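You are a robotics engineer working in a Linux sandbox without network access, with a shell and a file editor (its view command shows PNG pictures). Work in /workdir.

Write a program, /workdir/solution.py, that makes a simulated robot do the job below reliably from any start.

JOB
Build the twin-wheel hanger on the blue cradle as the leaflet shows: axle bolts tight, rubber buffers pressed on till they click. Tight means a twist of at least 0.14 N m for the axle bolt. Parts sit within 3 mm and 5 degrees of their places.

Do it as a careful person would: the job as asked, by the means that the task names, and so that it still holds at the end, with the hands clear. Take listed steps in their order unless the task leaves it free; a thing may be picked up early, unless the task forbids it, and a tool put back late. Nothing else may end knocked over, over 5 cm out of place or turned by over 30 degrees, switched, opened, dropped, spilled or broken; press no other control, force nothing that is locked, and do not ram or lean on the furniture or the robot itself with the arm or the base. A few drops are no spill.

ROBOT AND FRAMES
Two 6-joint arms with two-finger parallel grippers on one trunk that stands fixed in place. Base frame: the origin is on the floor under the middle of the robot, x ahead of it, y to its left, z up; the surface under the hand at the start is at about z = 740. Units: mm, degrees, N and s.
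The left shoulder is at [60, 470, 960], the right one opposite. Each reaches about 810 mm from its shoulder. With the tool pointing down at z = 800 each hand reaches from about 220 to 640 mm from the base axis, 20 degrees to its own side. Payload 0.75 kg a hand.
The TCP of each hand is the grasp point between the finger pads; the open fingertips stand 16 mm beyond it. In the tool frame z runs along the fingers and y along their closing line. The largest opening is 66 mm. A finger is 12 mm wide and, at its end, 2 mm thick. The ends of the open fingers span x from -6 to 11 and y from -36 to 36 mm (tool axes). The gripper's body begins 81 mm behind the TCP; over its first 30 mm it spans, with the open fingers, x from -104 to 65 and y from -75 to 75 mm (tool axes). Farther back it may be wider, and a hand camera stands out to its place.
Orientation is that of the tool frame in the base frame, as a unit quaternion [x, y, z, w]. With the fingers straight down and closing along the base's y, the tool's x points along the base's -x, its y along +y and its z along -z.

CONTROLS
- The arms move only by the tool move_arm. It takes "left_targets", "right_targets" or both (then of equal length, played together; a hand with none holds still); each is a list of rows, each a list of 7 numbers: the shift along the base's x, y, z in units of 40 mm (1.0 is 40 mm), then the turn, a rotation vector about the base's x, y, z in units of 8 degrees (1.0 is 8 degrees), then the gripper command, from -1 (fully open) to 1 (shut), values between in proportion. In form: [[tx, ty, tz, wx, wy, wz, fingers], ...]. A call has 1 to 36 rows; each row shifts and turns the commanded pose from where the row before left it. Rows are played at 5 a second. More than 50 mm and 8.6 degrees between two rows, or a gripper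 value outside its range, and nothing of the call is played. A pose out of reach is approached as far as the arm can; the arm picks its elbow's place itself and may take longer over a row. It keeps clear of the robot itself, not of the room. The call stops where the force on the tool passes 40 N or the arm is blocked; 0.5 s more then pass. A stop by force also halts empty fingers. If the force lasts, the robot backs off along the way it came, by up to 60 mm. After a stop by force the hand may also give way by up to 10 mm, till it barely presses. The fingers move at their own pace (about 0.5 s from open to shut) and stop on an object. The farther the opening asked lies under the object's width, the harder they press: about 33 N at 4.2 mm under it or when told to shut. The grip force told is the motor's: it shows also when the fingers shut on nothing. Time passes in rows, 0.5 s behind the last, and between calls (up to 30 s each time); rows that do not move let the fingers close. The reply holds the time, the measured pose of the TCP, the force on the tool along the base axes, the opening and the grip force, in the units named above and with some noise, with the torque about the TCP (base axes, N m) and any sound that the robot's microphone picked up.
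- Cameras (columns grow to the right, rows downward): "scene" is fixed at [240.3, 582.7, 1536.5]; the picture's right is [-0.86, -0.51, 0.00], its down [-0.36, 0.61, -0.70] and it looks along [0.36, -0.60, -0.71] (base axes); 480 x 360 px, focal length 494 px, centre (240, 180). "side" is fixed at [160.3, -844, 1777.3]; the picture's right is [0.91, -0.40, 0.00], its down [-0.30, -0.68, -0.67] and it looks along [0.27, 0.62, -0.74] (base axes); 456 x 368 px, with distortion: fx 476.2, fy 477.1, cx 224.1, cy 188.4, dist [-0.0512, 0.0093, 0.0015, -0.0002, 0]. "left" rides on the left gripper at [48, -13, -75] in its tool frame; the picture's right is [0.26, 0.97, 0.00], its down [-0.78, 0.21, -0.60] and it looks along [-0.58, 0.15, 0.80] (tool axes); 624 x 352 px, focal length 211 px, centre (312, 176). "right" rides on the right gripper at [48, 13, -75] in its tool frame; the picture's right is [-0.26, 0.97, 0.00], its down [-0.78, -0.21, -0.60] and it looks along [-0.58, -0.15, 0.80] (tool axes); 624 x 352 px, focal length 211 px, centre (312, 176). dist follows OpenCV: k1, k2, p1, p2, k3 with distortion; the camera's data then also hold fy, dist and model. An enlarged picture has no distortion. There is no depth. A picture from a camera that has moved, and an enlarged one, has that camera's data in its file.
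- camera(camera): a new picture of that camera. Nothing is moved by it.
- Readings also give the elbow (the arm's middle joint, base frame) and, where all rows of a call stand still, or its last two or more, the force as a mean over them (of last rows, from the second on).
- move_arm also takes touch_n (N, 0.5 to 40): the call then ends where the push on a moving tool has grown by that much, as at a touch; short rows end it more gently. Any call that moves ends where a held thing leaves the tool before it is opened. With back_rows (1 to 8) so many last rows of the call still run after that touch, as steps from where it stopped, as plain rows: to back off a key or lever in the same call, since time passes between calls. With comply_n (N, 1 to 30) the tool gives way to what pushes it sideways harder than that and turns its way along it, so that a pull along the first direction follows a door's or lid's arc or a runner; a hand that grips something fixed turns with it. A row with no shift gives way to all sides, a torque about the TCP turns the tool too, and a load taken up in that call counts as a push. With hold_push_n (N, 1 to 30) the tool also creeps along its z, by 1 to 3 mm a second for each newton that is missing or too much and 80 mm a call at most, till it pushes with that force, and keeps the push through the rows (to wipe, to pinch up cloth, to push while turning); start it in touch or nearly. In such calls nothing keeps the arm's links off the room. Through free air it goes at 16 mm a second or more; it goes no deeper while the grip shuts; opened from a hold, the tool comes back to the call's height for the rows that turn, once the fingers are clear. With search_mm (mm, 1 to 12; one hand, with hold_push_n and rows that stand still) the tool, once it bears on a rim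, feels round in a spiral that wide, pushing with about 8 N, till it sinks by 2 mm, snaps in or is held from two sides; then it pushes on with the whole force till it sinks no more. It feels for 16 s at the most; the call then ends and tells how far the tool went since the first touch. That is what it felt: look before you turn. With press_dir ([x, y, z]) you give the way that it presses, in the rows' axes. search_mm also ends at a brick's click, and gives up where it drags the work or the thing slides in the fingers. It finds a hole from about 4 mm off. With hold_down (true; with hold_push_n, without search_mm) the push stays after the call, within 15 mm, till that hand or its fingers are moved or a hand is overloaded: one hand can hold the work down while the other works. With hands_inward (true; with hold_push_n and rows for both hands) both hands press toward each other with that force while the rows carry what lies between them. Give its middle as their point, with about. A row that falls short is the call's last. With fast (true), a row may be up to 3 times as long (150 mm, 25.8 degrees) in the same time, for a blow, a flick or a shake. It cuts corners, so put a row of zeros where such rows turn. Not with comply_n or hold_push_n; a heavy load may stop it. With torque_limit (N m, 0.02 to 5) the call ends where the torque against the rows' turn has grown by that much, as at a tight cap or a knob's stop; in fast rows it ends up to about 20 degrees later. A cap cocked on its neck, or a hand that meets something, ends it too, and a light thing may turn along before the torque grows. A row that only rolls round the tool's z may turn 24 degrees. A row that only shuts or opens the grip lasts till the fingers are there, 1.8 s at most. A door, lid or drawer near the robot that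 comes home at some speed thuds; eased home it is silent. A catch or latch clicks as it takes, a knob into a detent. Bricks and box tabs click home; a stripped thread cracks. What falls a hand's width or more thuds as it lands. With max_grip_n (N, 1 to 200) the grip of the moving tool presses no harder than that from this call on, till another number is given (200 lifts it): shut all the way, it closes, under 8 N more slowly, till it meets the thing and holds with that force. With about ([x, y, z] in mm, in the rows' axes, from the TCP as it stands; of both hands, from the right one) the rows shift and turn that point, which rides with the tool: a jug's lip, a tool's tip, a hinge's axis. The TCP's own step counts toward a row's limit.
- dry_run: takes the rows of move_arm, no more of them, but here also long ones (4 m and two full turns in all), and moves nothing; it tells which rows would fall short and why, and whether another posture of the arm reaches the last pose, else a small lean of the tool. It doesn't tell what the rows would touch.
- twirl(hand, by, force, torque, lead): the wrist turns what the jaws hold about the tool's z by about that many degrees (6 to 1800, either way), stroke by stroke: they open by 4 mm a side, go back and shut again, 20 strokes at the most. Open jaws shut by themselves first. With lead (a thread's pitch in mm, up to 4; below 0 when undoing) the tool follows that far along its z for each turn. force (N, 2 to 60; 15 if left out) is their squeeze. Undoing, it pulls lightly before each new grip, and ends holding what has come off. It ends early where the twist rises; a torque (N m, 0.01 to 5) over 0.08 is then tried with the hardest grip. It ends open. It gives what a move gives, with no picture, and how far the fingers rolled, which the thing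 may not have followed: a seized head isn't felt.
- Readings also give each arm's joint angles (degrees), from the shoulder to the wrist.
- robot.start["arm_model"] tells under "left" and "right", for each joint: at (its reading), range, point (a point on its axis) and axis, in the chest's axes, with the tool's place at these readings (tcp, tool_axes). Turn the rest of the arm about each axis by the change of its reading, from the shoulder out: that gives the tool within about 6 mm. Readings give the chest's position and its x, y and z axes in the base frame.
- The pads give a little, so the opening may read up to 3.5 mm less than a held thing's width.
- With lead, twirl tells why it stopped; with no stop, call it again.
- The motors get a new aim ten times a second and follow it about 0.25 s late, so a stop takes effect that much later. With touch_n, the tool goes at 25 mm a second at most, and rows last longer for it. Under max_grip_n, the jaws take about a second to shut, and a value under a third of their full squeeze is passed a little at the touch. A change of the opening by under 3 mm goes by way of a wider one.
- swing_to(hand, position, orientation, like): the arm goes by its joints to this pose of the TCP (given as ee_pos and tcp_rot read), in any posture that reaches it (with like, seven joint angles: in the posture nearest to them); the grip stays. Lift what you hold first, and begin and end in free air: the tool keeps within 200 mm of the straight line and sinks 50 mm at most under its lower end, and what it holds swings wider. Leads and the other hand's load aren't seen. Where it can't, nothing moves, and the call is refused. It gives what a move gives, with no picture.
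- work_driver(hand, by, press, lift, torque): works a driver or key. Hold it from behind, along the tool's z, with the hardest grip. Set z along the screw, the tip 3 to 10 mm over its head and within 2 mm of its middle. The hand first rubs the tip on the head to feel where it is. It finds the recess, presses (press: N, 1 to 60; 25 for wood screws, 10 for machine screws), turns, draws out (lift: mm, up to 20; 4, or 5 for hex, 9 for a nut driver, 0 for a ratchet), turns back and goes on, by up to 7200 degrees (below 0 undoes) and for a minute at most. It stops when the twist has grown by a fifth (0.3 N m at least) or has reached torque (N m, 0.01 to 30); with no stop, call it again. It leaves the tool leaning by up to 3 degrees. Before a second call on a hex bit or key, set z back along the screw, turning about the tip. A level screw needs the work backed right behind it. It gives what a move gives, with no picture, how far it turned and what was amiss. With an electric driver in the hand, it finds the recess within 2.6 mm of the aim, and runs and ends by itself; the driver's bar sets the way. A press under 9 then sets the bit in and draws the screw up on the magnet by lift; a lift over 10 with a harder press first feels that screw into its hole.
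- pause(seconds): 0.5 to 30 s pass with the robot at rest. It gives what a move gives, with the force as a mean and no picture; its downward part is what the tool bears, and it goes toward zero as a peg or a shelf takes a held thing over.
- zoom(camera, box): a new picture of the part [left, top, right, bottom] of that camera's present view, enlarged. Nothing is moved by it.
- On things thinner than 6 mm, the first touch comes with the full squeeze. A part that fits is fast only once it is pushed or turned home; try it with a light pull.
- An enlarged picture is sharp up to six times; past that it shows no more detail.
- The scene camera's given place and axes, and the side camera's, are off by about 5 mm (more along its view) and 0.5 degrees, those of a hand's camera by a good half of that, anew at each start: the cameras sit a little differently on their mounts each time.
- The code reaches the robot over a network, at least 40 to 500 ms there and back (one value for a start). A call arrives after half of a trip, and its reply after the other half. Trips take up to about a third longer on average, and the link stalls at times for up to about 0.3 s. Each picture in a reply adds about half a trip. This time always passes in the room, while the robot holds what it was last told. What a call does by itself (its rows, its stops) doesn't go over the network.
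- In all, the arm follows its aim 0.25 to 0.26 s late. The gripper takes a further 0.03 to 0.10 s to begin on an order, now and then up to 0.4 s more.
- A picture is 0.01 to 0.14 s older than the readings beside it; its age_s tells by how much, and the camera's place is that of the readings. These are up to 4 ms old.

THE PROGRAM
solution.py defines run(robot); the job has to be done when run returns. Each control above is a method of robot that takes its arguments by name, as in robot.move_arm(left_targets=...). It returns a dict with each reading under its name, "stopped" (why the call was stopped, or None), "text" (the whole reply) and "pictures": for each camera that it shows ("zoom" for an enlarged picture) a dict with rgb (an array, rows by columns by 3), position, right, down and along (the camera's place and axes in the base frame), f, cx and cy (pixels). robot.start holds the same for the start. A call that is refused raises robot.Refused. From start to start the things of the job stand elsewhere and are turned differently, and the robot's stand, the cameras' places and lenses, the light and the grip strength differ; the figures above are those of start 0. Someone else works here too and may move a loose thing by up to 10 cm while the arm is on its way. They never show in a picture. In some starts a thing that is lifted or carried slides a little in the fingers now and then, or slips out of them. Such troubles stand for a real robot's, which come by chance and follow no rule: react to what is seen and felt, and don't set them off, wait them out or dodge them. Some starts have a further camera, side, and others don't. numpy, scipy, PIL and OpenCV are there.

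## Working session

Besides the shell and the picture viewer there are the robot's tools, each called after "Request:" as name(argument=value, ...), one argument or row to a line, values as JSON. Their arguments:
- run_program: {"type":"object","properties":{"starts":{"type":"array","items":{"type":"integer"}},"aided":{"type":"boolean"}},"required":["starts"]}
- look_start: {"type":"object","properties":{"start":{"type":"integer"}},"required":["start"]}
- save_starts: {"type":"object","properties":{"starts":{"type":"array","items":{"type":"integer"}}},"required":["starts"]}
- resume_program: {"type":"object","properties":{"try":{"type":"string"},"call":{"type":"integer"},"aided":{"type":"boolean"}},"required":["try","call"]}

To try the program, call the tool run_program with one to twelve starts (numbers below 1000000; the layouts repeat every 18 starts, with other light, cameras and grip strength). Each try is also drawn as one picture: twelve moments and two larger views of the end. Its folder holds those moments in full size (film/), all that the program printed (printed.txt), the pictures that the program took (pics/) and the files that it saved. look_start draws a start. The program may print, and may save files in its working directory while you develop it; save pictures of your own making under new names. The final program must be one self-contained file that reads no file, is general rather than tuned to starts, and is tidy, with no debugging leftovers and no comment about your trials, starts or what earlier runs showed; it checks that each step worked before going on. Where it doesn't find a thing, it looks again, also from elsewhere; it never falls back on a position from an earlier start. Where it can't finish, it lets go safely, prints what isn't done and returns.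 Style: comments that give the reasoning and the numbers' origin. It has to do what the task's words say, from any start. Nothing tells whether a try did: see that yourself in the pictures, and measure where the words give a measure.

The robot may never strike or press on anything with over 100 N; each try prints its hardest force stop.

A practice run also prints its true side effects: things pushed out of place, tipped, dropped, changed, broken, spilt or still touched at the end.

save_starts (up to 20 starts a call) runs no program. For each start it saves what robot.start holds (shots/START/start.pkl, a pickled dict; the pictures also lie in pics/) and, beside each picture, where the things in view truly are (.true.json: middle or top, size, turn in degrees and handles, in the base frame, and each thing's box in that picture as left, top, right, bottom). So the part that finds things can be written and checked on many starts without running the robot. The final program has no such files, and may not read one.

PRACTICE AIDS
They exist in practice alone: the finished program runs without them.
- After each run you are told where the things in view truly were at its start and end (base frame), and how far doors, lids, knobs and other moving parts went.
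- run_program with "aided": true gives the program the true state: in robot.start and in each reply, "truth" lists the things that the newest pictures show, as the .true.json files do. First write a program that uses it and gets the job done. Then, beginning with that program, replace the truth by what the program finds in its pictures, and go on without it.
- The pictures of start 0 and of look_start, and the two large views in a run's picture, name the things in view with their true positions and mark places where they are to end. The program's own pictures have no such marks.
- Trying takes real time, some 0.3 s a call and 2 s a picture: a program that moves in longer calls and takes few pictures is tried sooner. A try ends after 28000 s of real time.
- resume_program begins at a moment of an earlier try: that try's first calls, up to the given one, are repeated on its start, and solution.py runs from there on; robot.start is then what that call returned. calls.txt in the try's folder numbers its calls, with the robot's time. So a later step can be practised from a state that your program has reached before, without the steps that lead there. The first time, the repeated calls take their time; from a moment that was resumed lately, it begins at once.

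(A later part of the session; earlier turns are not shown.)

```bash
cd /workdir; ls; wc -l src/*.py dev/*.py; ls runs | tail -30
```

```text
dev
pics
runs
shots
solution.py
src
start0
    94 src/a_math.py
   153 src/b_shapes.py
   247 src/c_vision.py
   110 src/d_things.py
   294 src/e_arm.py
   128 src/f_find.py
   133 src/g_plan.py
   213 src/h_bench.py
   268 src/i_hands.py
   374 src/j_job.py
    15 dev/an1.py
    10 dev/an10.py
     9 dev/an11.py
    11 dev/an12.py
     8 dev/an13.py
    26 dev/an14.py
     8 dev/an15.py
    19 dev/an16.py
     7 dev/an17.py
    14 dev/an18.py
    19 dev/an19.py
    29 dev/an2.py
     8 dev/an20.py
    18 dev/an21.py
    16 dev/an22.py
    15 dev/an23.py
    21 dev/an3.py
    10 dev/an4.py
     8 dev/an5.py
    11 dev/an6.py
    17 dev/an7.py
     7 dev/an8.py
    22 dev/an9.py
     4 dev/build.py
    38 dev/calib.py
    70 dev/dbg.py
    29 dev/e1.py
     8 dev/ed.py
    37 dev/err1.py
    29 dev/err2.py
    53 dev/fing.py
     8 dev/fits.py
    30 dev/g.py
    54 dev/geo.py
    10 dev/geo2.py
    37 dev/geo3.py
     9 dev/jit.py
    49 dev/kin.py
    24 dev/lay.py
    45 dev/lib.py
    14 dev/mont.py
     8 dev/moves.py
     5 dev/notes.py
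    40 dev/off.py
    13 dev/show.py
     5 dev/sv.py
    10 dev/t1.py
    29 dev/t10.py
    58 dev/t2.py
    13 dev/t3.py
    13 dev/t4.py
    38 dev/t5.py
    17 dev/t6.py
    27 dev/t7.py
     8 dev/t8.py
     8 dev/t9.py
     1 dev/x.py
  3183 total
015_start0
016_start0
017_start0
018_start0
019_start0
020_start0
021_start108
021_start110
021_start111
021_start113
021_start114
021_start116
021_start117
021_start118
021_start120
021_start122
021_start123
021_start124
022_start111
022_start123
023_start111
023_start129
023_start147
024_start111
024_start129
024_start147
025_start108
025_start111
025_start114
025_start123
```

```bash
cd /workdir; cat src/j_job.py
```

```text
# ----------------------------------------------------------------------------------------------
# The job, in the leaflet's order
# ----------------------------------------------------------------------------------------------

# The height of each part's underside over the frame's when it is home.
SEATS = dict(wheel=PLATE, bush=PLATE, washer=PLATE + 27, bolt=PLATE + 29 - 30.5, buffer=PLATE)
THREAD, PITCH = 3.5, 1.2        # a loose bolt stands this high over its seat, and is tight after three turns


class Job(Hands):
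    def __init__(self, robot):
        super().__init__(robot)
        self.obstacles = []     # where the fingertips met something that was not seen
        self.steps = {'find the cradle': self.begin, 'put the frame on its pins': self.place_frame}
        for actions in ([('slide in the {} wheel', self.place_wheel)], [('put in the {} bush', self.place_bush)],
                        [('lay on the {} washer', self.place_washer)],
                        [('put in the {} bolt', self.place_bolt), ('tighten the {} bolt', self.tighten)],
                        [('press on the {} buffer', self.place_buffer)]):
            for name, side in SIDES.items():
                self.steps.update({words.format(name): partial(action, side) for words, action in actions})

    def seat(self, name, side):
        return self.frame.T @ pose([0, side * (STUD_Y if name == 'buffer' else AXLE_Y), SEATS[name]])

    def seated(self, name, side):
        return next(part for part in self.built if part.name == name and (part.p - self.frame.p)[1] * side > 0)

    def choose(self, name, side):
        """The part that is in a hand already, or else the one nearest to its seat."""
        for arm in self.arms:
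            if arm.part:
                return arm.part
        self.search(name)
        parts = [part for part in self.loose if part.name == name]
        if not parts:
            raise Trouble(f'no {name} is to be found')
        return min(parts, key=lambda part: norm(part.p - self.seat(name, side)[:3, 3]))

    def inspect(self, arm, thing, seat):
        """Rises and looks at a thing that was let go at its seat; gives how far it is off (mm)."""
        self.rise(arm)
        thing.T = seat()
        self.locate(arm, thing, seat)
        note(thing.name, 'off', thing.p - seat()[:3, 3])
        return thing.p - seat()[:3, 3]

    def accept(self, part):
        self.loose.remove(part)
        self.built.append(part)

    def place_frame(self):
        """The frame is lifted onto the cradle by its tail. That grip has neither the reach nor the room to set
        it on the pins, so it is wheeled there by a fork."""
        frame, seat = self.frame, self.cradle.T @ FRAME_SEAT
        for _ in range(7):
            self.search('frame')
            if frame.T is None:
                raise Trouble('the frame is not to be found')
            at_pins = app(frame.T @ inv(FRAME_SEAT), PIVOT) - app(self.cradle.T, PIVOT)
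            note('frame', frame.p - seat[:3, 3], rotvec(frame.T[:3, :3]), at_pins)
            if frame.held:
                self.put_away(next(arm for arm in self.arms if arm.part))
            elif norm(at_pins[:2]) < 2 and max(frame.p[2] - seat[2, 3], at_pins[2]) < 2.5 and norm(rotvec(frame.T[:3, :3])) < 3:
                frame.T = level(frame.T, seat[2, 3])
                self.built.append(frame)
                return
            elif self.floor(app(frame.T, [*FRAME_WEIGHT_AT, 0]), frame) > seat[2, 3] - 1:
                self.wheel_frame(seat, True)
            elif self.plan_lift(frame.T, 1.5):
                self.lift_frame()
            else:
                self.wheel_frame(self.place_to_lift_from(), False)
        raise Trouble('the frame does not get onto its pins')

    def plan_lift(self, T, gap):
        """The easiest arm and grip to take the frame from a pose to the cradle, with this gap round the fingers."""
        room, options = self.room(self.frame), []
        for grip in map(tail_grip, (15, 20, 25, 30)):
            sweep = [app(T @ pose([-back, 0, 0]) @ grip, hand_points(opening)[0]) for back, opening in ((6, 46), (0, 46), (0, 38))]
            if room.gap(np.vstack(sweep), self.frame) > gap and all(norm(app(T @ grip, TIP) - spot) > 10 for spot in self.obstacles):
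                options += [(strain(arm, T @ grip) + room.crowding(T @ grip, 46, self.frame) + strain(arm, stage @ grip), arm, grip)
                            for arm in self.arms for stage in self.stages(self.frame)]
        best = min(options, key=lambda option: option[0], default=[np.inf])
        return best[1:] if best[0] < 20 else None

    def place_to_lift_from(self):
        """The nearest pose on the wooden rest that leaves room for the fingers under the tail."""
        steps = np.r_[np.arange(-36, 37, 6), np.arange(48, 200, 16), -np.arange(48, 200, 16)]
        for x, y, turn in sorted(product(steps, steps, (0, 15, -15, 30, -30)), key=lambda move: norm(move[:2]) + 2 * abs(move[2])):
            T = level(self.frame.T, BENCH) @ pose([x, y, 0]) @ about([-30, 0, 0], rz(turn))
            if 11 < self.floor(app(T, self.frame.underside), self.frame).max() - BENCH < 13:      # on the rest and on nothing else
                T = self.frame_at_rest(T)
                if self.plan_lift(T, 4):
                    note('shift', x, y, turn)
                    return T
        raise Trouble('there is no way to get the fingers under the frame')

    def lift_frame(self):
        frame, over = self.frame, None
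        for _ in range(3):
            plan = self.plan_lift(frame.T, 1.5)
            if not plan:
                return
            arm, grip = plan
            behind = frame.T @ pose([-5, 0, 0]) @ grip
            if over is not None and arm is over[0] and (abs(pose_error(behind, over[1])) < 11).all():
                break
            over = arm, behind
            self.use(arm)
            self.travel(arm, raised(behind, HOVER + 15), FULLY_OPEN)
            self.measure_rest(self.locate(arm, frame))
        note('lift', arm.side[0], round(angle(grip[:3, 2], -UP)))
        if self.descend(arm, behind, 46, 14) > 2:
            self.obstacles.append(app(frame.T @ grip, TIP))
            raise Trouble('the fingers do not get down beside the tail of the frame')
        # The fingers push the frame ahead of them, before and after they have centred it, to be sure of the touch.
        for ahead in (2.5, 4.5):
            arm.set_fingers(41)
            for _ in range(3):
                arm.nudge(frame.T @ pose([ahead, 0, 0]) @ grip, TIP)
            arm.set_fingers(0, max_grip_n=HARDEST)
        frame.T, start = arm.T @ inv(grip), arm.T
        if not 33 < arm.width < 38:
            raise Trouble('the grip on the frame failed')
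        self.take_hold(arm, frame, inv(grip))
        try:
            self.rise(arm, 14)
            self.measure_hold(arm, (frame.middle, frame.radius))
            note('hold', pose_error(inv(arm.in_hand), grip, TIP))
            if norm(rotvec((arm.in_hand @ grip)[:3, :3])) > 5:
                raise Trouble('the frame tips in the fingers')
        except Trouble:
            arm.in_hand = inv(grip)
            arm.follow(arm.line(start), 4, push=0)
            self.let_go(arm)
            arm.follow(arm.line(behind), 4, push=0)
            raise

    def wheel_frame(self, goal, onto_pins):
        """Moves the frame like a barrow: a fork is lifted, and the far end of the crossbar slides along, so that
        the grip bears no twist. A tilt of 8 degrees takes the tail 5 mm over the pins."""
        frame, room = self.frame, self.room(self.frame)
        here = room.reaches(self.arms, frame, frame.T)
        cost, arm, key = best_carry(here, room.reaches(self.arms, frame, goal))
        if cost > 20:       # half the turn, for now
            goal, onto_pins = self.frame_at_rest(goal @ pose(R=rz(heading((inv(goal) @ frame.T)[:, 0]) / 2))), False
            cost, arm, key = best_carry(here, room.reaches(self.arms, frame, goal))
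        if arm is None:
            raise Trouble('the frame is out of reach')
        note('wheel', arm.side[0], key, round(cost, 1))
        self.pick(arm, key, frame)
        side, floor = key[1][0], BENCH + CRADLE_TOP * (self.floor(goal[:3, 3], frame) > BENCH + CRADLE_TOP - 1)

        def tilted(T, height):
            return level(T, floor) @ about([0, -118 * side, 0], rx(side * height / 118 / RAD)) @ inv(arm.in_hand)

        try:
            arm.load *= 0.7
            up = tilted(frame.T, 17)
            arm.follow([*arm.line(up), *arm.line(tilted(goal, 17), up)], 8, push=0)
            if onto_pins:
                for height in (17, 13):
                    self.measure_hold(arm, (frame.middle, frame.radius))
                    arm.settle(tilted(goal, height - 1), self.lead_point(arm), 0.6, 5)
                left = arm.lower(tilted(goal, -2), self.lead_point(arm), 1.5, 10, PIN_TOP - 3, 25, lambda height: tilted(goal, height - 2))
                note('left', round(left, 1))
            else:
                arm.follow(arm.line(goal @ inv(arm.in_hand)), 5, push=arm.load)
        finally:
            self.let_go(arm)
        self.rise(arm)
        frame.T = goal
        self.measure_rest(self.locate(arm, frame))

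    def place_wheel(self, side):
        """The wheel is set on the wooden pad, which is as high as the frame's plate, and slid into the fork."""
        wheel, seat = self.choose('wheel', side), lambda: self.seat('wheel', side)
        in_fork = not wheel.held and norm(wheel.p - seat()[:3, 3]) < 43
        arm = self.fetch(wheel, seat(), not in_fork)
        if not in_fork:
            goal = self.bring(arm, lambda: seat() @ pose([-48, 0, 0]), planned=seat())
            arm.lower(raised(goal, -3), self.lead_point(arm), 1.5, 7)
        centred = lambda: pose([*(seat()[:2, 3] - wheel.p[:2]), 0]) @ arm.T
        try:
            arm.follow(arm.line(centred()), 6, push=1.5)
            self.measure_hold(arm, (wheel.middle, 40))
            arm.settle(centred(), self.lead_point(arm), 0.4, 6)
        finally:        # lifted from under the fork, it would take the frame along
            self.let_go(arm)
        if norm(self.inspect(arm, wheel, seat)[:2]) > 1.5:      # the chamfer of its bore takes up 2.6 mm
            raise Trouble('the wheel is not under the hole of its fork')
        self.accept(wheel)

    def place_bush(self, side):
        """The bush falls the last 3.5 mm, as the fingertips reach under its flange."""
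        bush, over = self.choose('bush', side), lambda: raised(self.seat('bush', side), 3.5)
        arm = self.fetch(bush, over())
        entry = FORK_TOP - PLATE - 3.5
        goal = self.bring(arm, over, entry, watched=True)
        if arm.lower(goal, self.lead_point(arm), 1.5, 8, entry - 10, 30) > 6:
            raise Trouble('the bush does not go in')
        self.let_go(arm)
        if norm(self.inspect(arm, bush, lambda: self.seat('bush', side))) > 2.6:
            raise Trouble('the bush is not down in its hole')
        self.accept(bush)

    def place_washer(self, side):
        """A washer is as wide as the flange under it: a light squeeze on both brings them into line."""
        washer, bush = self.choose('washer', side), self.seated('bush', side)
        seat = lambda: pose([*app(bush.T, 27 * UP)[:2], self.seat('washer', side)[2, 3]])
        tips_at = lambda height: raised(goal, seat()[2, 3] + height - self.fingertip_height(arm, goal))
        off = washer.p - seat()[:3, 3]
        if washer.held or norm(off) > 8:
            arm = self.fetch(washer, seat())
            goal = self.bring(arm, seat, 2.0)
            arm.lower(tips_at(0.5), self.lead_point(arm), 1.0, 6)
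            arm.settle(tips_at(0.5), self.lead_point(arm), 0.6, 3)
            self.let_go(arm, 4)
            arm.lower(tips_at(-2.5), TIP, 1.5, 8)
        else:       # it lies off the middle: the fingers have to close along that line
            poses = [(10 * (1 - (T[:2, 1] @ unit(off[:2])) ** 2), T) for key, _, poses in grips(washer, seat()) if key[1] == 'top' for _, T in poses]
            (_, goal, opening), arm = min(((self.room().easiest(arm, poses, 26, washer), arm) for arm in self.arms), key=lambda way: way[0][0])
            if goal is None:
                raise Trouble('the washer is out of reach')
            self.use(arm)
            self.travel(arm, raised(goal, HOVER), FULLY_OPEN)
            self.locate(arm, washer)
            self.descend(arm, tips_at(-2.5), opening)
        arm.set_fingers(0, max_grip_n=6)
        self.let_go(arm)
        if norm(self.inspect(arm, washer, seat)[:2]) > 1.6:      # the bush's chamfer takes up 1.8 mm
            raise Trouble('the washer is not in line with its bush')
        self.accept(washer)

    def place_bolt(self, side):
        """The tip is aimed at the washer's hole, and from there on at the thread."""
        bolt, washer = self.choose('bolt', side), self.seated('washer', side)
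        loose = lambda: raised(self.seat('bolt', side), THREAD)
        arm = self.fetch(bolt, raised(loose(), 14))
        entry = SEATS['washer'] + washer.height - SEATS['bolt'] - THREAD
        goal = self.bring(arm, lambda: pose([*washer.p[:2], loose()[2, 3]]), entry, watched=True, beside=washer)
        point = self.lead_point(arm)
        arm.lower(raised(goal, entry - 3.5), point, 0.8, 6, patience=25)
        goal = self.tool_for(arm, loose(), goal)
        arm.lower(raised(goal, max(washer.p[2] + 4 - self.fingertip_height(arm, goal), 1)), point, 2.0, 8, patience=15)
        note('bolt in', bolt.p - loose()[:3, 3])
        if bolt.p[2] > loose()[2, 3] + entry - 8:       # so deep in, it falls the rest of the way
            raise Trouble('the bolt does not go in')
        self.let_go(arm)
        self.rise(arm)
        bolt.T = loose()
        if self.find_head(arm, bolt, side) is None:
            self.forget(bolt)
            raise Trouble('the bolt does not stand in its bush')
        self.accept(bolt)

    def find_head(self, arm, bolt, side):
        """Measures a bolt that stands in its bush; gives its height over its seat, None if it isn't there."""
        view = self.sight(arm, (app(self.seat('bolt', side), bolt.grip * UP), 22))
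        seat, options = self.seat('bolt', side), []
        for height, yaw in product((0.5, THREAD), (0, 20, 40)):
            bolt.T = raised(seat, height) @ pose(R=rz(yaw))
            freedom = Freedom(bolt, [0.8, 0.8, 1.5, 0.7, 0.7, 7], pose(app(bolt.T, bolt.grip * UP)))
            options.append((fit(view, [bolt], [freedom], self.known)[bolt][0], bolt.T))
        share, bolt.T = max(options, key=lambda option: option[0])
        note('head', round(share, 2), bolt.p - seat[:3, 3])
        return bolt.p[2] - seat[2, 3] if share > 0.45 else None

    def plan_strokes(self, bolt):
        """The arm, the lean and the first azimuth with which a stroke of 60 degrees round a bolt is easiest."""
        room, options = self.room(), []
        for arm, lean, first in product(self.arms, range(10, 55, 5), range(-90, 150, 10)):
            poses = [head_grip(bolt, lean, first - turn) for turn in (0, 30, 60)]
            cost = sum(strain(arm, T) for T in poses)
            if cost < np.inf:
                options.append((cost + sum(room.crowding(T, 34, bolt) for T in poses), arm, lean, first))
        best = min(options, key=lambda option: option[0], default=[np.inf])
        if best[0] == np.inf:
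            raise Trouble('the bolt is out of reach')
        return best

    def tighten(self, side):
        """The leaning hand swings round the bolt in strokes of 60 degrees, from one pair of flats to the next.

        Once the bolt is tight, the head's corners prise the fingers apart. Against the hardest grip that takes
        about 0.3 N m, twice what is asked, and the thread bears it."""
        bolt = self.seated('bolt', side)
        cost, arm, lean, first = self.plan_strokes(bolt)
        tool = partial(head_grip, bolt, lean)
        arc = lambda start, end: [arm.joints(tool(azimuth)) for azimuth in np.linspace(start, end, 13)[1:]]
        note('turn', arm.side[0], lean, first, round(cost, 1))
        self.use(arm)
        self.travel(arm, raised(tool(first - 30), HOVER), FULLY_OPEN)
        height = self.find_head(arm, bolt, side)
        if height is None:
            raise Trouble('the head of the bolt is not to be made out')
        start = first - (first - heading(bolt.T[:, 0]) - 30) % 60       # here the fingers face two flats
        arm.follow(arm.line(raised(tool(start), HOVER)))
        self.descend(arm, tool(start), 34)
        arm.set_fingers(0, max_grip_n=HARDEST)
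        for stroke in range(28):
            # Near its seat the bolt is felt every 15 degrees, so that the fingers never ride over the corners.
            near = height - stroke * PITCH / 6 < 1.4
            marks, narrowest = np.linspace(start, first - 60, 5 if near else 2), np.inf
            for a, b in zip(marks, marks[1:]):
                arm.follow(arc(a, b), 40, 0, bool(a == start), push=2)
                narrowest = min(narrowest, arm.width, 18.6)     # the flats are 19 mm apart, and the pads give
                if arm.width > narrowest + 0.6 and arm.twist > 0.18:
                    note('tight', stroke, arm.width, arm.twist)
                    self.let_go(arm, 6)
                    self.rise(arm)
                    height = self.find_head(arm, bolt, side)
                    if height is None or height > THREAD / 2 + 0.3:
                        raise Trouble('the bolt is stiff, but its head is not seen on the washer')
                    return
            if not 15 < arm.width < 23:
                raise Trouble('the fingers have lost the head of the bolt')
            arm.follow(arc(first - 60, first), 40, 34, True)
            start = first
        raise Trouble('the bolt does not get tight')

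    def place_buffer(self, side):
        buffer, seat = self.choose('buffer', side), lambda: self.seat('buffer', side)
        entry = STUD_TOP - PLATE
        on_stud = not buffer.held and norm(buffer.p - seat()[:3, 3]) < entry
        arm = self.fetch(buffer, seat(), not on_stud)
        arm.clicked = False
        if not on_stud:
            goal = self.bring(arm, seat, entry, watched=True)
            if arm.lower(raised(goal, entry - 5), self.lead_point(arm), 1.0, 10, 2, 35) > 2.5:
                raise Trouble('the buffer does not go onto its stud')
        try:
            for push in (4, 6, 9, 12, 16, 20):
                if not arm.clicked:
                    down = np.clip(buffer.p[2] - seat()[2, 3], 0, 3.5) + 0.5
                    arm.follow(arm.line(raised(arm.T, -down)), 2, push=push)
            note('buffer', arm.clicked, push, buffer.p - seat()[:3, 3])
            arm.relax()
            # The bolts have turned the frame to the end of its play; the buffer is a handle to set it straight.
            straighten = about(app(self.cradle.T, PIVOT), rz(-heading(self.frame.T[:, 0])))
            arm.settle(straighten @ arm.T, TIP, 1.0, 6)
            for thing in self.built:
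                thing.T = straighten @ thing.T
        finally:        # pulled up, it would take the frame along
            self.let_go(arm)
        off = self.inspect(arm, buffer, seat)
        note('yaw', heading(self.frame.T[:, 0]))
        if norm(off) > 3 or not (arm.clicked or on_stud):      # after two pushes of 20 N it can't go further
            raise Trouble('the buffer has not clicked home')
        self.accept(buffer)


def run(robot):
    job, troubles = Job(robot), (Trouble, robot.Refused, np.linalg.LinAlgError)
    left, tries = list(job.steps), 0
    while left and tries < 7:
        try:
            if tries and job.cradle.T is not None:
                job.recover()
            job.steps[left[0]]()
            mark(job, left[0])
            left, tries = left[1:], 0
        except troubles as trouble:
            print(f'{left[0]}: {trouble}')
            tries += 1
    for arm in job.arms:
        for action in ([lambda arm: job.recover()] if left else []) + [lambda arm: arm.part and job.put_away(arm), job.park]:
            try:
                action(arm)
            except troubles as trouble:
                print(trouble)
    print('Not done: ' + '; '.join(left) if left else 'The hanger is built.')
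```

```bash
cd /workdir; cat src/i_hands.py
```

```text
# ----------------------------------------------------------------------------------------------
# Handling: measuring from close by, picking up and setting down
# ----------------------------------------------------------------------------------------------

WEIGHT = dict(frame=4.7, wheel=0.4, bush=0.15, washer=0.05, bolt=0.35, buffer=0.05)     # N, from their sizes
HARDEST = 200
SQUEEZE = dict(frame=HARDEST, wheel=15, bush=15, washer=12, bolt=25, buffer=15)         # N
PIVOT = np.array([np.mean(PINS), 0, 0])     # on the cradle; the frame has some 2 degrees of play about it


class Hands(Bench):
    # ---- measuring ----

    def sight(self, arm, spot, hiding=()):
        """A view, with the arm measured against the cradle and the hanger as far as they are in it."""
        view = arm.look(spot)
        start = view.T = arm.model(view.q) @ arm.mount
        arm.believe(view, arm.camera_doubt(view.q))
        before = [thing.T for thing in self.built]
        camera = Freedom([view, arm.part] if arm.part else view, arm.camera_doubt(view.q))
        play = [Freedom(self.built, [0.3, 0.3, 0, 0, 0, 1], self.cradle.T @ pose(PIVOT))] if self.built else []
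        found = fit(view, [self.cradle, *self.built[:1]], [camera, *play], [*self.known, *hiding]).values()
        count = sum(n for _, n in found)
        if count < 60 or sum(share * n for share, n in found) < FOUND * count:
            view.T, camera.doubt = start, arm.camera_doubt(view.q)
            for thing, T in zip(self.built, before):
                thing.T = T
        view.doubt = camera.doubt + np.diag([0.3] * 3 + [0.1] * 3) ** 2
        arm.believe(view, view.doubt)
        return view

    def locate(self, arm, thing, seat=None):
        """Measures a thing from close by. If it isn't about where it was, it has to be looked for anew."""
        view = self.sight(arm, (thing.middle, thing.radius + 10))
        start, was = view.T, seat() if seat else thing.T
        lying = angle(thing.T[:3, 2], UP) > 45
        for wider in (1, 2.5):
            view.T, thing.T = start, was
            sigma = wider * np.r_[3, 3, 2, 2, 2, 2] if thing is self.frame else [2.5 * wider, 2.5 * wider, 0.5, 0.5, 0.5, 5 * wider * lying]
            share, count = fit(view, [thing], [Freedom(thing, sigma, pose(thing.middle)), Freedom(view, view.doubt)], self.known)[thing]
            if share > (0.45 if thing.name == 'bolt' and wider == 1 else 0.58) and count > 25:
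                arm.believe(view, view.doubt)
                return view
        thing.T = was
        self.forget(thing)
        raise Trouble(f'the {thing.name} is not where it was expected')

    def post_watcher(self, arm, place):
        """Takes the other hand to where it sees a place from the side, well clear of this one."""
        other = self.arms[1 - self.arms.index(arm)]
        way = unit((place - other.shoulder) * [1, 1, 0])
        self.travel(other, pose((place - 235 * way) * [1, 1, 0] + (BENCH + 125) * UP, tool_axes(heading(way), 20)), FULLY_OPEN)
        return other

    def measure_hold(self, arm, spot, watcher=None):
        """Measures the arm and how the thing sits in its fingers; gives the views. The thing turns most easily
        about their closing line, and may have slid."""
        self.check_grip(arm)
        part, views = arm.part, [self.sight(watcher, spot, make_fingers(arm.width, arm.T))] if watcher else []
        views.append(self.sight(arm, spot))
        options = []
        for slid, unlikely in ((1, 0), (3.5, 0.08)):
            arm.carry_along()
            freedom = Freedom(part, [1.5 * slid, 0.6, 1.5 * slid, 1.5, 3 * slid, 1.5], arm.T @ pose(TIP - [0, 0, 4]))
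            share, count = fit(views, [part], [freedom], self.known + make_fingers(arm.width, arm.T))[part]
            options.append(((share - unlikely) * (count > 15), part.T))
            if options[-1][0] > 0.75:
                break
        share, T = max(options, key=lambda option: option[0])
        if share > 0.4:
            arm.in_hand = inv(arm.T) @ T
        arm.carry_along()
        if share <= 0.4:
            raise Trouble(f'the {part.name} is not to be seen in the hand')
        return views

    # ---- picking up ----

    def descend(self, arm, goal, opening, over=6.0):
        """From the height of a look, takes the open fingers down round a thing; the last stretch goes by feel.
        Tells how far they stay short."""
        arm.follow(arm.line(raised(goal, over + 1), raised(goal, HOVER)), 10, opening)
        arm.settle(raised(goal, over), TIP, 1.0, 3)
        return arm.lower(goal, TIP, 2.0, 10)

    def take_hold(self, arm, thing, in_hand):
        arm.part, arm.in_hand, thing.held = thing, in_hand, True
        arm.load, arm.held_width, arm.source, arm.troubles = WEIGHT[thing.name], arm.width, thing.T, 0

    def pick(self, arm, key, thing):
        """Grips a thing where it lies. If a look from close by shows it elsewhere, the hand goes there and looks again."""
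        self.use(arm)
        over = None
        for _ in range(3):
            way = self.room(thing).reaches([arm], thing, thing.T, [(arm, key)]).get((arm, key))
            if not way:
                raise Trouble(f'the {thing.name} is out of reach')
            _, goal, opening, width = way
            if over is not None and (abs(pose_error(goal, over)) < 10).all():
                break
            over = goal
            self.travel(arm, raised(goal, HOVER), FULLY_OPEN)
            self.locate(arm, thing)
        self.descend(arm, goal, opening)
        arm.set_fingers(0, max_grip_n=SQUEEZE[thing.name])
        if not width - 5.5 < arm.width < width + 2:
            raise Trouble(f'the grip on the {thing.name} failed')
        # The closing fingers push the thing to the middle between them, and turn it square to them.
        hold = inv(arm.T) @ thing.T
        if thing is self.frame:
            square, point = turn_onto(hold[:3, 1] * np.sign(hold[1, 1]), [0, 1, 0]), FORK_GRIP * [1, key[1][0], 1]
        elif key[1] == 'pinch':
            square, point = turn_onto(hold[:3, 2] * np.sign(hold[1, 2]), [0, 1, 0]), thing.grip * UP
        else:
            square, point = turn_onto(hold[:3, 2], hold[:3, 2] * [1, 0, 1]), (22 if key[1] == 'shank' else thing.grip) * UP
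        point = app(hold, point)
        self.take_hold(arm, thing, pose([0, -point[1], 0]) @ about(point, square) @ hold)

    def stages(self, thing):
        """Free places on the cradle where a thing can be set down for a new grip, each 2 mm over its floor."""
        if thing is self.frame:     # on both pads, with its tail beside the pins
            places = [pose([17, 55 * side, PLATE]) for side in (1, -1)]
        elif thing.name == 'wheel':
            places = [pose([-10, 50 * side, PLATE]) for side in (1, -1)]
        else:
            ways = [(0, 0)] if thing.name != 'bolt' else []
            if thing.name == 'bolt' or angle(thing.T[:3, 2], UP) > 135:      # what stands on its head is laid down first
                ways += [(tilt, yaw) for tilt in thing.rests if 0 < tilt < 180 for yaw in range(0, 360, 45)]
            places = [pose([-65, 65 * side, 0]) @ thing.resting(*way) for side in (1, -1) for way in ways]
        places = [raised(self.cradle.T @ place, CRADLE_TOP + 2) for place in places]
        return [T for T in places if all(norm(app(T, thing.centre) - part.middle) > 50 for part in self.loose if part is not thing)]

    def plan(self, thing, seat, stages):
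        """The arm and grip that take a thing to its seat. Where no one grip serves well at both ends, they take
        it to a stage instead. Costs up to 7 are easy; a stage costs 4."""
        room = self.room(thing)
        here, there = (room.reaches(self.arms, thing, T) for T in (thing.T, seat))
        best = *best_carry(here, there), None
        for stage in stages:
            if best[0] > 7 and (abs(pose_error(stage, thing.T)) > 15).any():
                between = room.reaches(self.arms, thing, stage, {*here, *there})
                cost, arm, key = best_carry(here, between)
                cost += min(best_carry(between, there)[0], 25) + 4
                best = min(best, (cost, arm, key, stage), key=lambda plan: plan[0])
        return best

    def fetch(self, thing, seat, may_lift=True):
        """Grips a thing so that it can be put on its seat; gives the arm."""
        for _ in range(4):
            if thing.held:
                return next(arm for arm in self.arms if arm.part is thing)
            cost, arm, key, stage = self.plan(thing, seat, self.stages(thing) if may_lift else [])
            note(thing.name, arm and arm.side[0], key, round(cost, 1), 'stage' * (stage is not None))
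            if arm is None:
                break
            self.pick(arm, key, thing)
            if stage is not None:
                self.set_down(arm, stage)
        raise Trouble(f'there is no way to grip the {thing.name}')

    # ---- carrying and setting down ----

    def check_grip(self, arm):
        if arm.width < arm.held_width - 3:
            raise Trouble(f'the {arm.part.name} has slipped from the fingers')

    def tool_for(self, arm, target, like):
        """The tool pose that gives the held thing this pose. A round part only needs its axis to be right."""
        R = target[:3, :3]
        if arm.part is not self.frame:
            R = turn_onto((like @ arm.in_hand)[:3, 2], R[:, 2]) @ (like @ arm.in_hand)[:3, :3]
        return pose(target[:3, 3], R) @ inv(arm.in_hand)

    def easiest_hold(self, arm, target):
        """The cost and the tool pose of the easiest way to hold the thing in a pose; a round one may be spun."""
        poses = [target @ pose(R=rz(spin)) @ inv(arm.in_hand) for spin in ([0] if arm.part is self.frame else range(0, 360, 5))]
        cost, goal, _ = self.room().easiest(arm, [(0, T) for T in poses], arm.width, arm.part)
        return (cost, goal) if goal is not None else min(((strain(arm, T) + 50, T) for T in poses), key=lambda option: option[0])

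    def carry(self, arm, target, height, planned=None):
        """Takes the held thing to a height over a pose, holding it as is easiest in the planned pose."""
        cost, goal = self.easiest_hold(arm, target if planned is None else planned)
        if cost == np.inf:
            raise Trouble(f'the {arm.part.name} is held so that it does not reach its place')
        goal = self.tool_for(arm, target, goal)
        self.use(arm)
        self.rise(arm, 25)      # slowly, for it may stand on a peg
        self.travel(arm, raised(goal, height))
        return goal

    def bring(self, arm, target, entry=0.0, planned=None, watched=False, beside=None):
        """Brings the held thing to 3 mm over a pose's entry, measured from close by; gives the tool pose at the
        target. That is a function, as it may be known better after each look. The hand's own camera can't tell
        a long part's tilt, so the other hand may watch; it also measures a loose part beside the target."""
        part = arm.part
        goal = self.carry(arm, target(), entry + HOVER, planned)
        self.measure_hold(arm, (part.middle - HOVER / 2 * UP, part.radius + HOVER / 2))
        goal = self.tool_for(arm, target(), goal)
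        arm.follow(arm.line(raised(goal, entry + 10)), 8)
        watcher = self.post_watcher(arm, part.p) if watched else None
        views = self.measure_hold(arm, (part.middle - 8 * UP, part.radius + 12), watcher)
        if beside:
            was, scene = beside.T, self.known + make_fingers(arm.width, arm.T)
            if fit(views, [beside], [Freedom(beside, [1.5, 1.5, 0.3, 0, 0, 0])], scene)[beside][0] < 0.45:
                beside.T = was
        goal = self.tool_for(arm, target(), goal)
        if not allowed(arm.joints(raised(goal, entry))):
            raise Trouble(f'the {part.name} has turned in the fingers')
        point = self.lead_point(arm)
        for height in (7, 4):
            arm.nudge(raised(goal, entry + height), point)
        arm.settle(raised(goal, entry + 3), point)
        return goal

    def lead_point(self, arm):
        """The point of the held thing that has to be most exact, in the tool's frame."""
        return app(arm.in_hand, PIVOT - [FRAME_SEAT[0, 3], 0, 0] if arm.part is self.frame else [0, 0, 0])

    def fingertip_height(self, arm, tool):
        return app(tool, hand_points(arm.width)[0])[:, 2].min()

    def let_go(self, arm, room=5.0):
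        part, arm.part, arm.load = arm.part, None, 0.0
        if part:
            part.held = False
        arm.set_fingers(arm.width + 2 + 2 * room)

    def rise(self, arm, height=HOVER):
        arm.follow(arm.line(raised(arm.T, height)), 10)

    def set_down(self, arm, stage):
        """By feel; the next grip begins with a look anyway."""
        part = arm.part
        goal = self.carry(arm, stage, 10)
        self.check_grip(arm)
        arm.lower(raised(goal, -12), app(arm.in_hand, part.centre), 2.0, 8)
        part.T = pose([*part.p[:2], stage[2, 3] - 2], stage[:3, :3])
        arm.part = None
        part.held = False
        self.let_go(arm)
        self.rise(arm)

    def put_away(self, arm):
        part = arm.part
        places = self.stages(part) + [raised(arm.source, 2)] * (part.name in ('wheel', 'bolt'))
        if not places:
            raise Trouble(f'there is no room to set the {part.name} down')
        self.set_down(arm, min(places, key=lambda place: self.easiest_hold(arm, place)[0]))

    def recover(self):
        """After trouble: makes each arm's command known again and takes its hand clear. A thing that is still
        held gets one more try with the same grip, and is then set down."""
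        for arm in self.arms:
            arm.swing(arm.q)
            part = arm.part
            if not part or arm.width < arm.held_width - 3:
                self.let_go(arm)
                if part:
                    self.forget(part)
            if arm.T[2, 3] < CARRY_HEIGHT + 30:
                self.rise(arm)
        for arm in self.arms:
            if arm.part:
                arm.troubles += 1
                if arm.troubles > 1:
                    self.put_away(arm)
```

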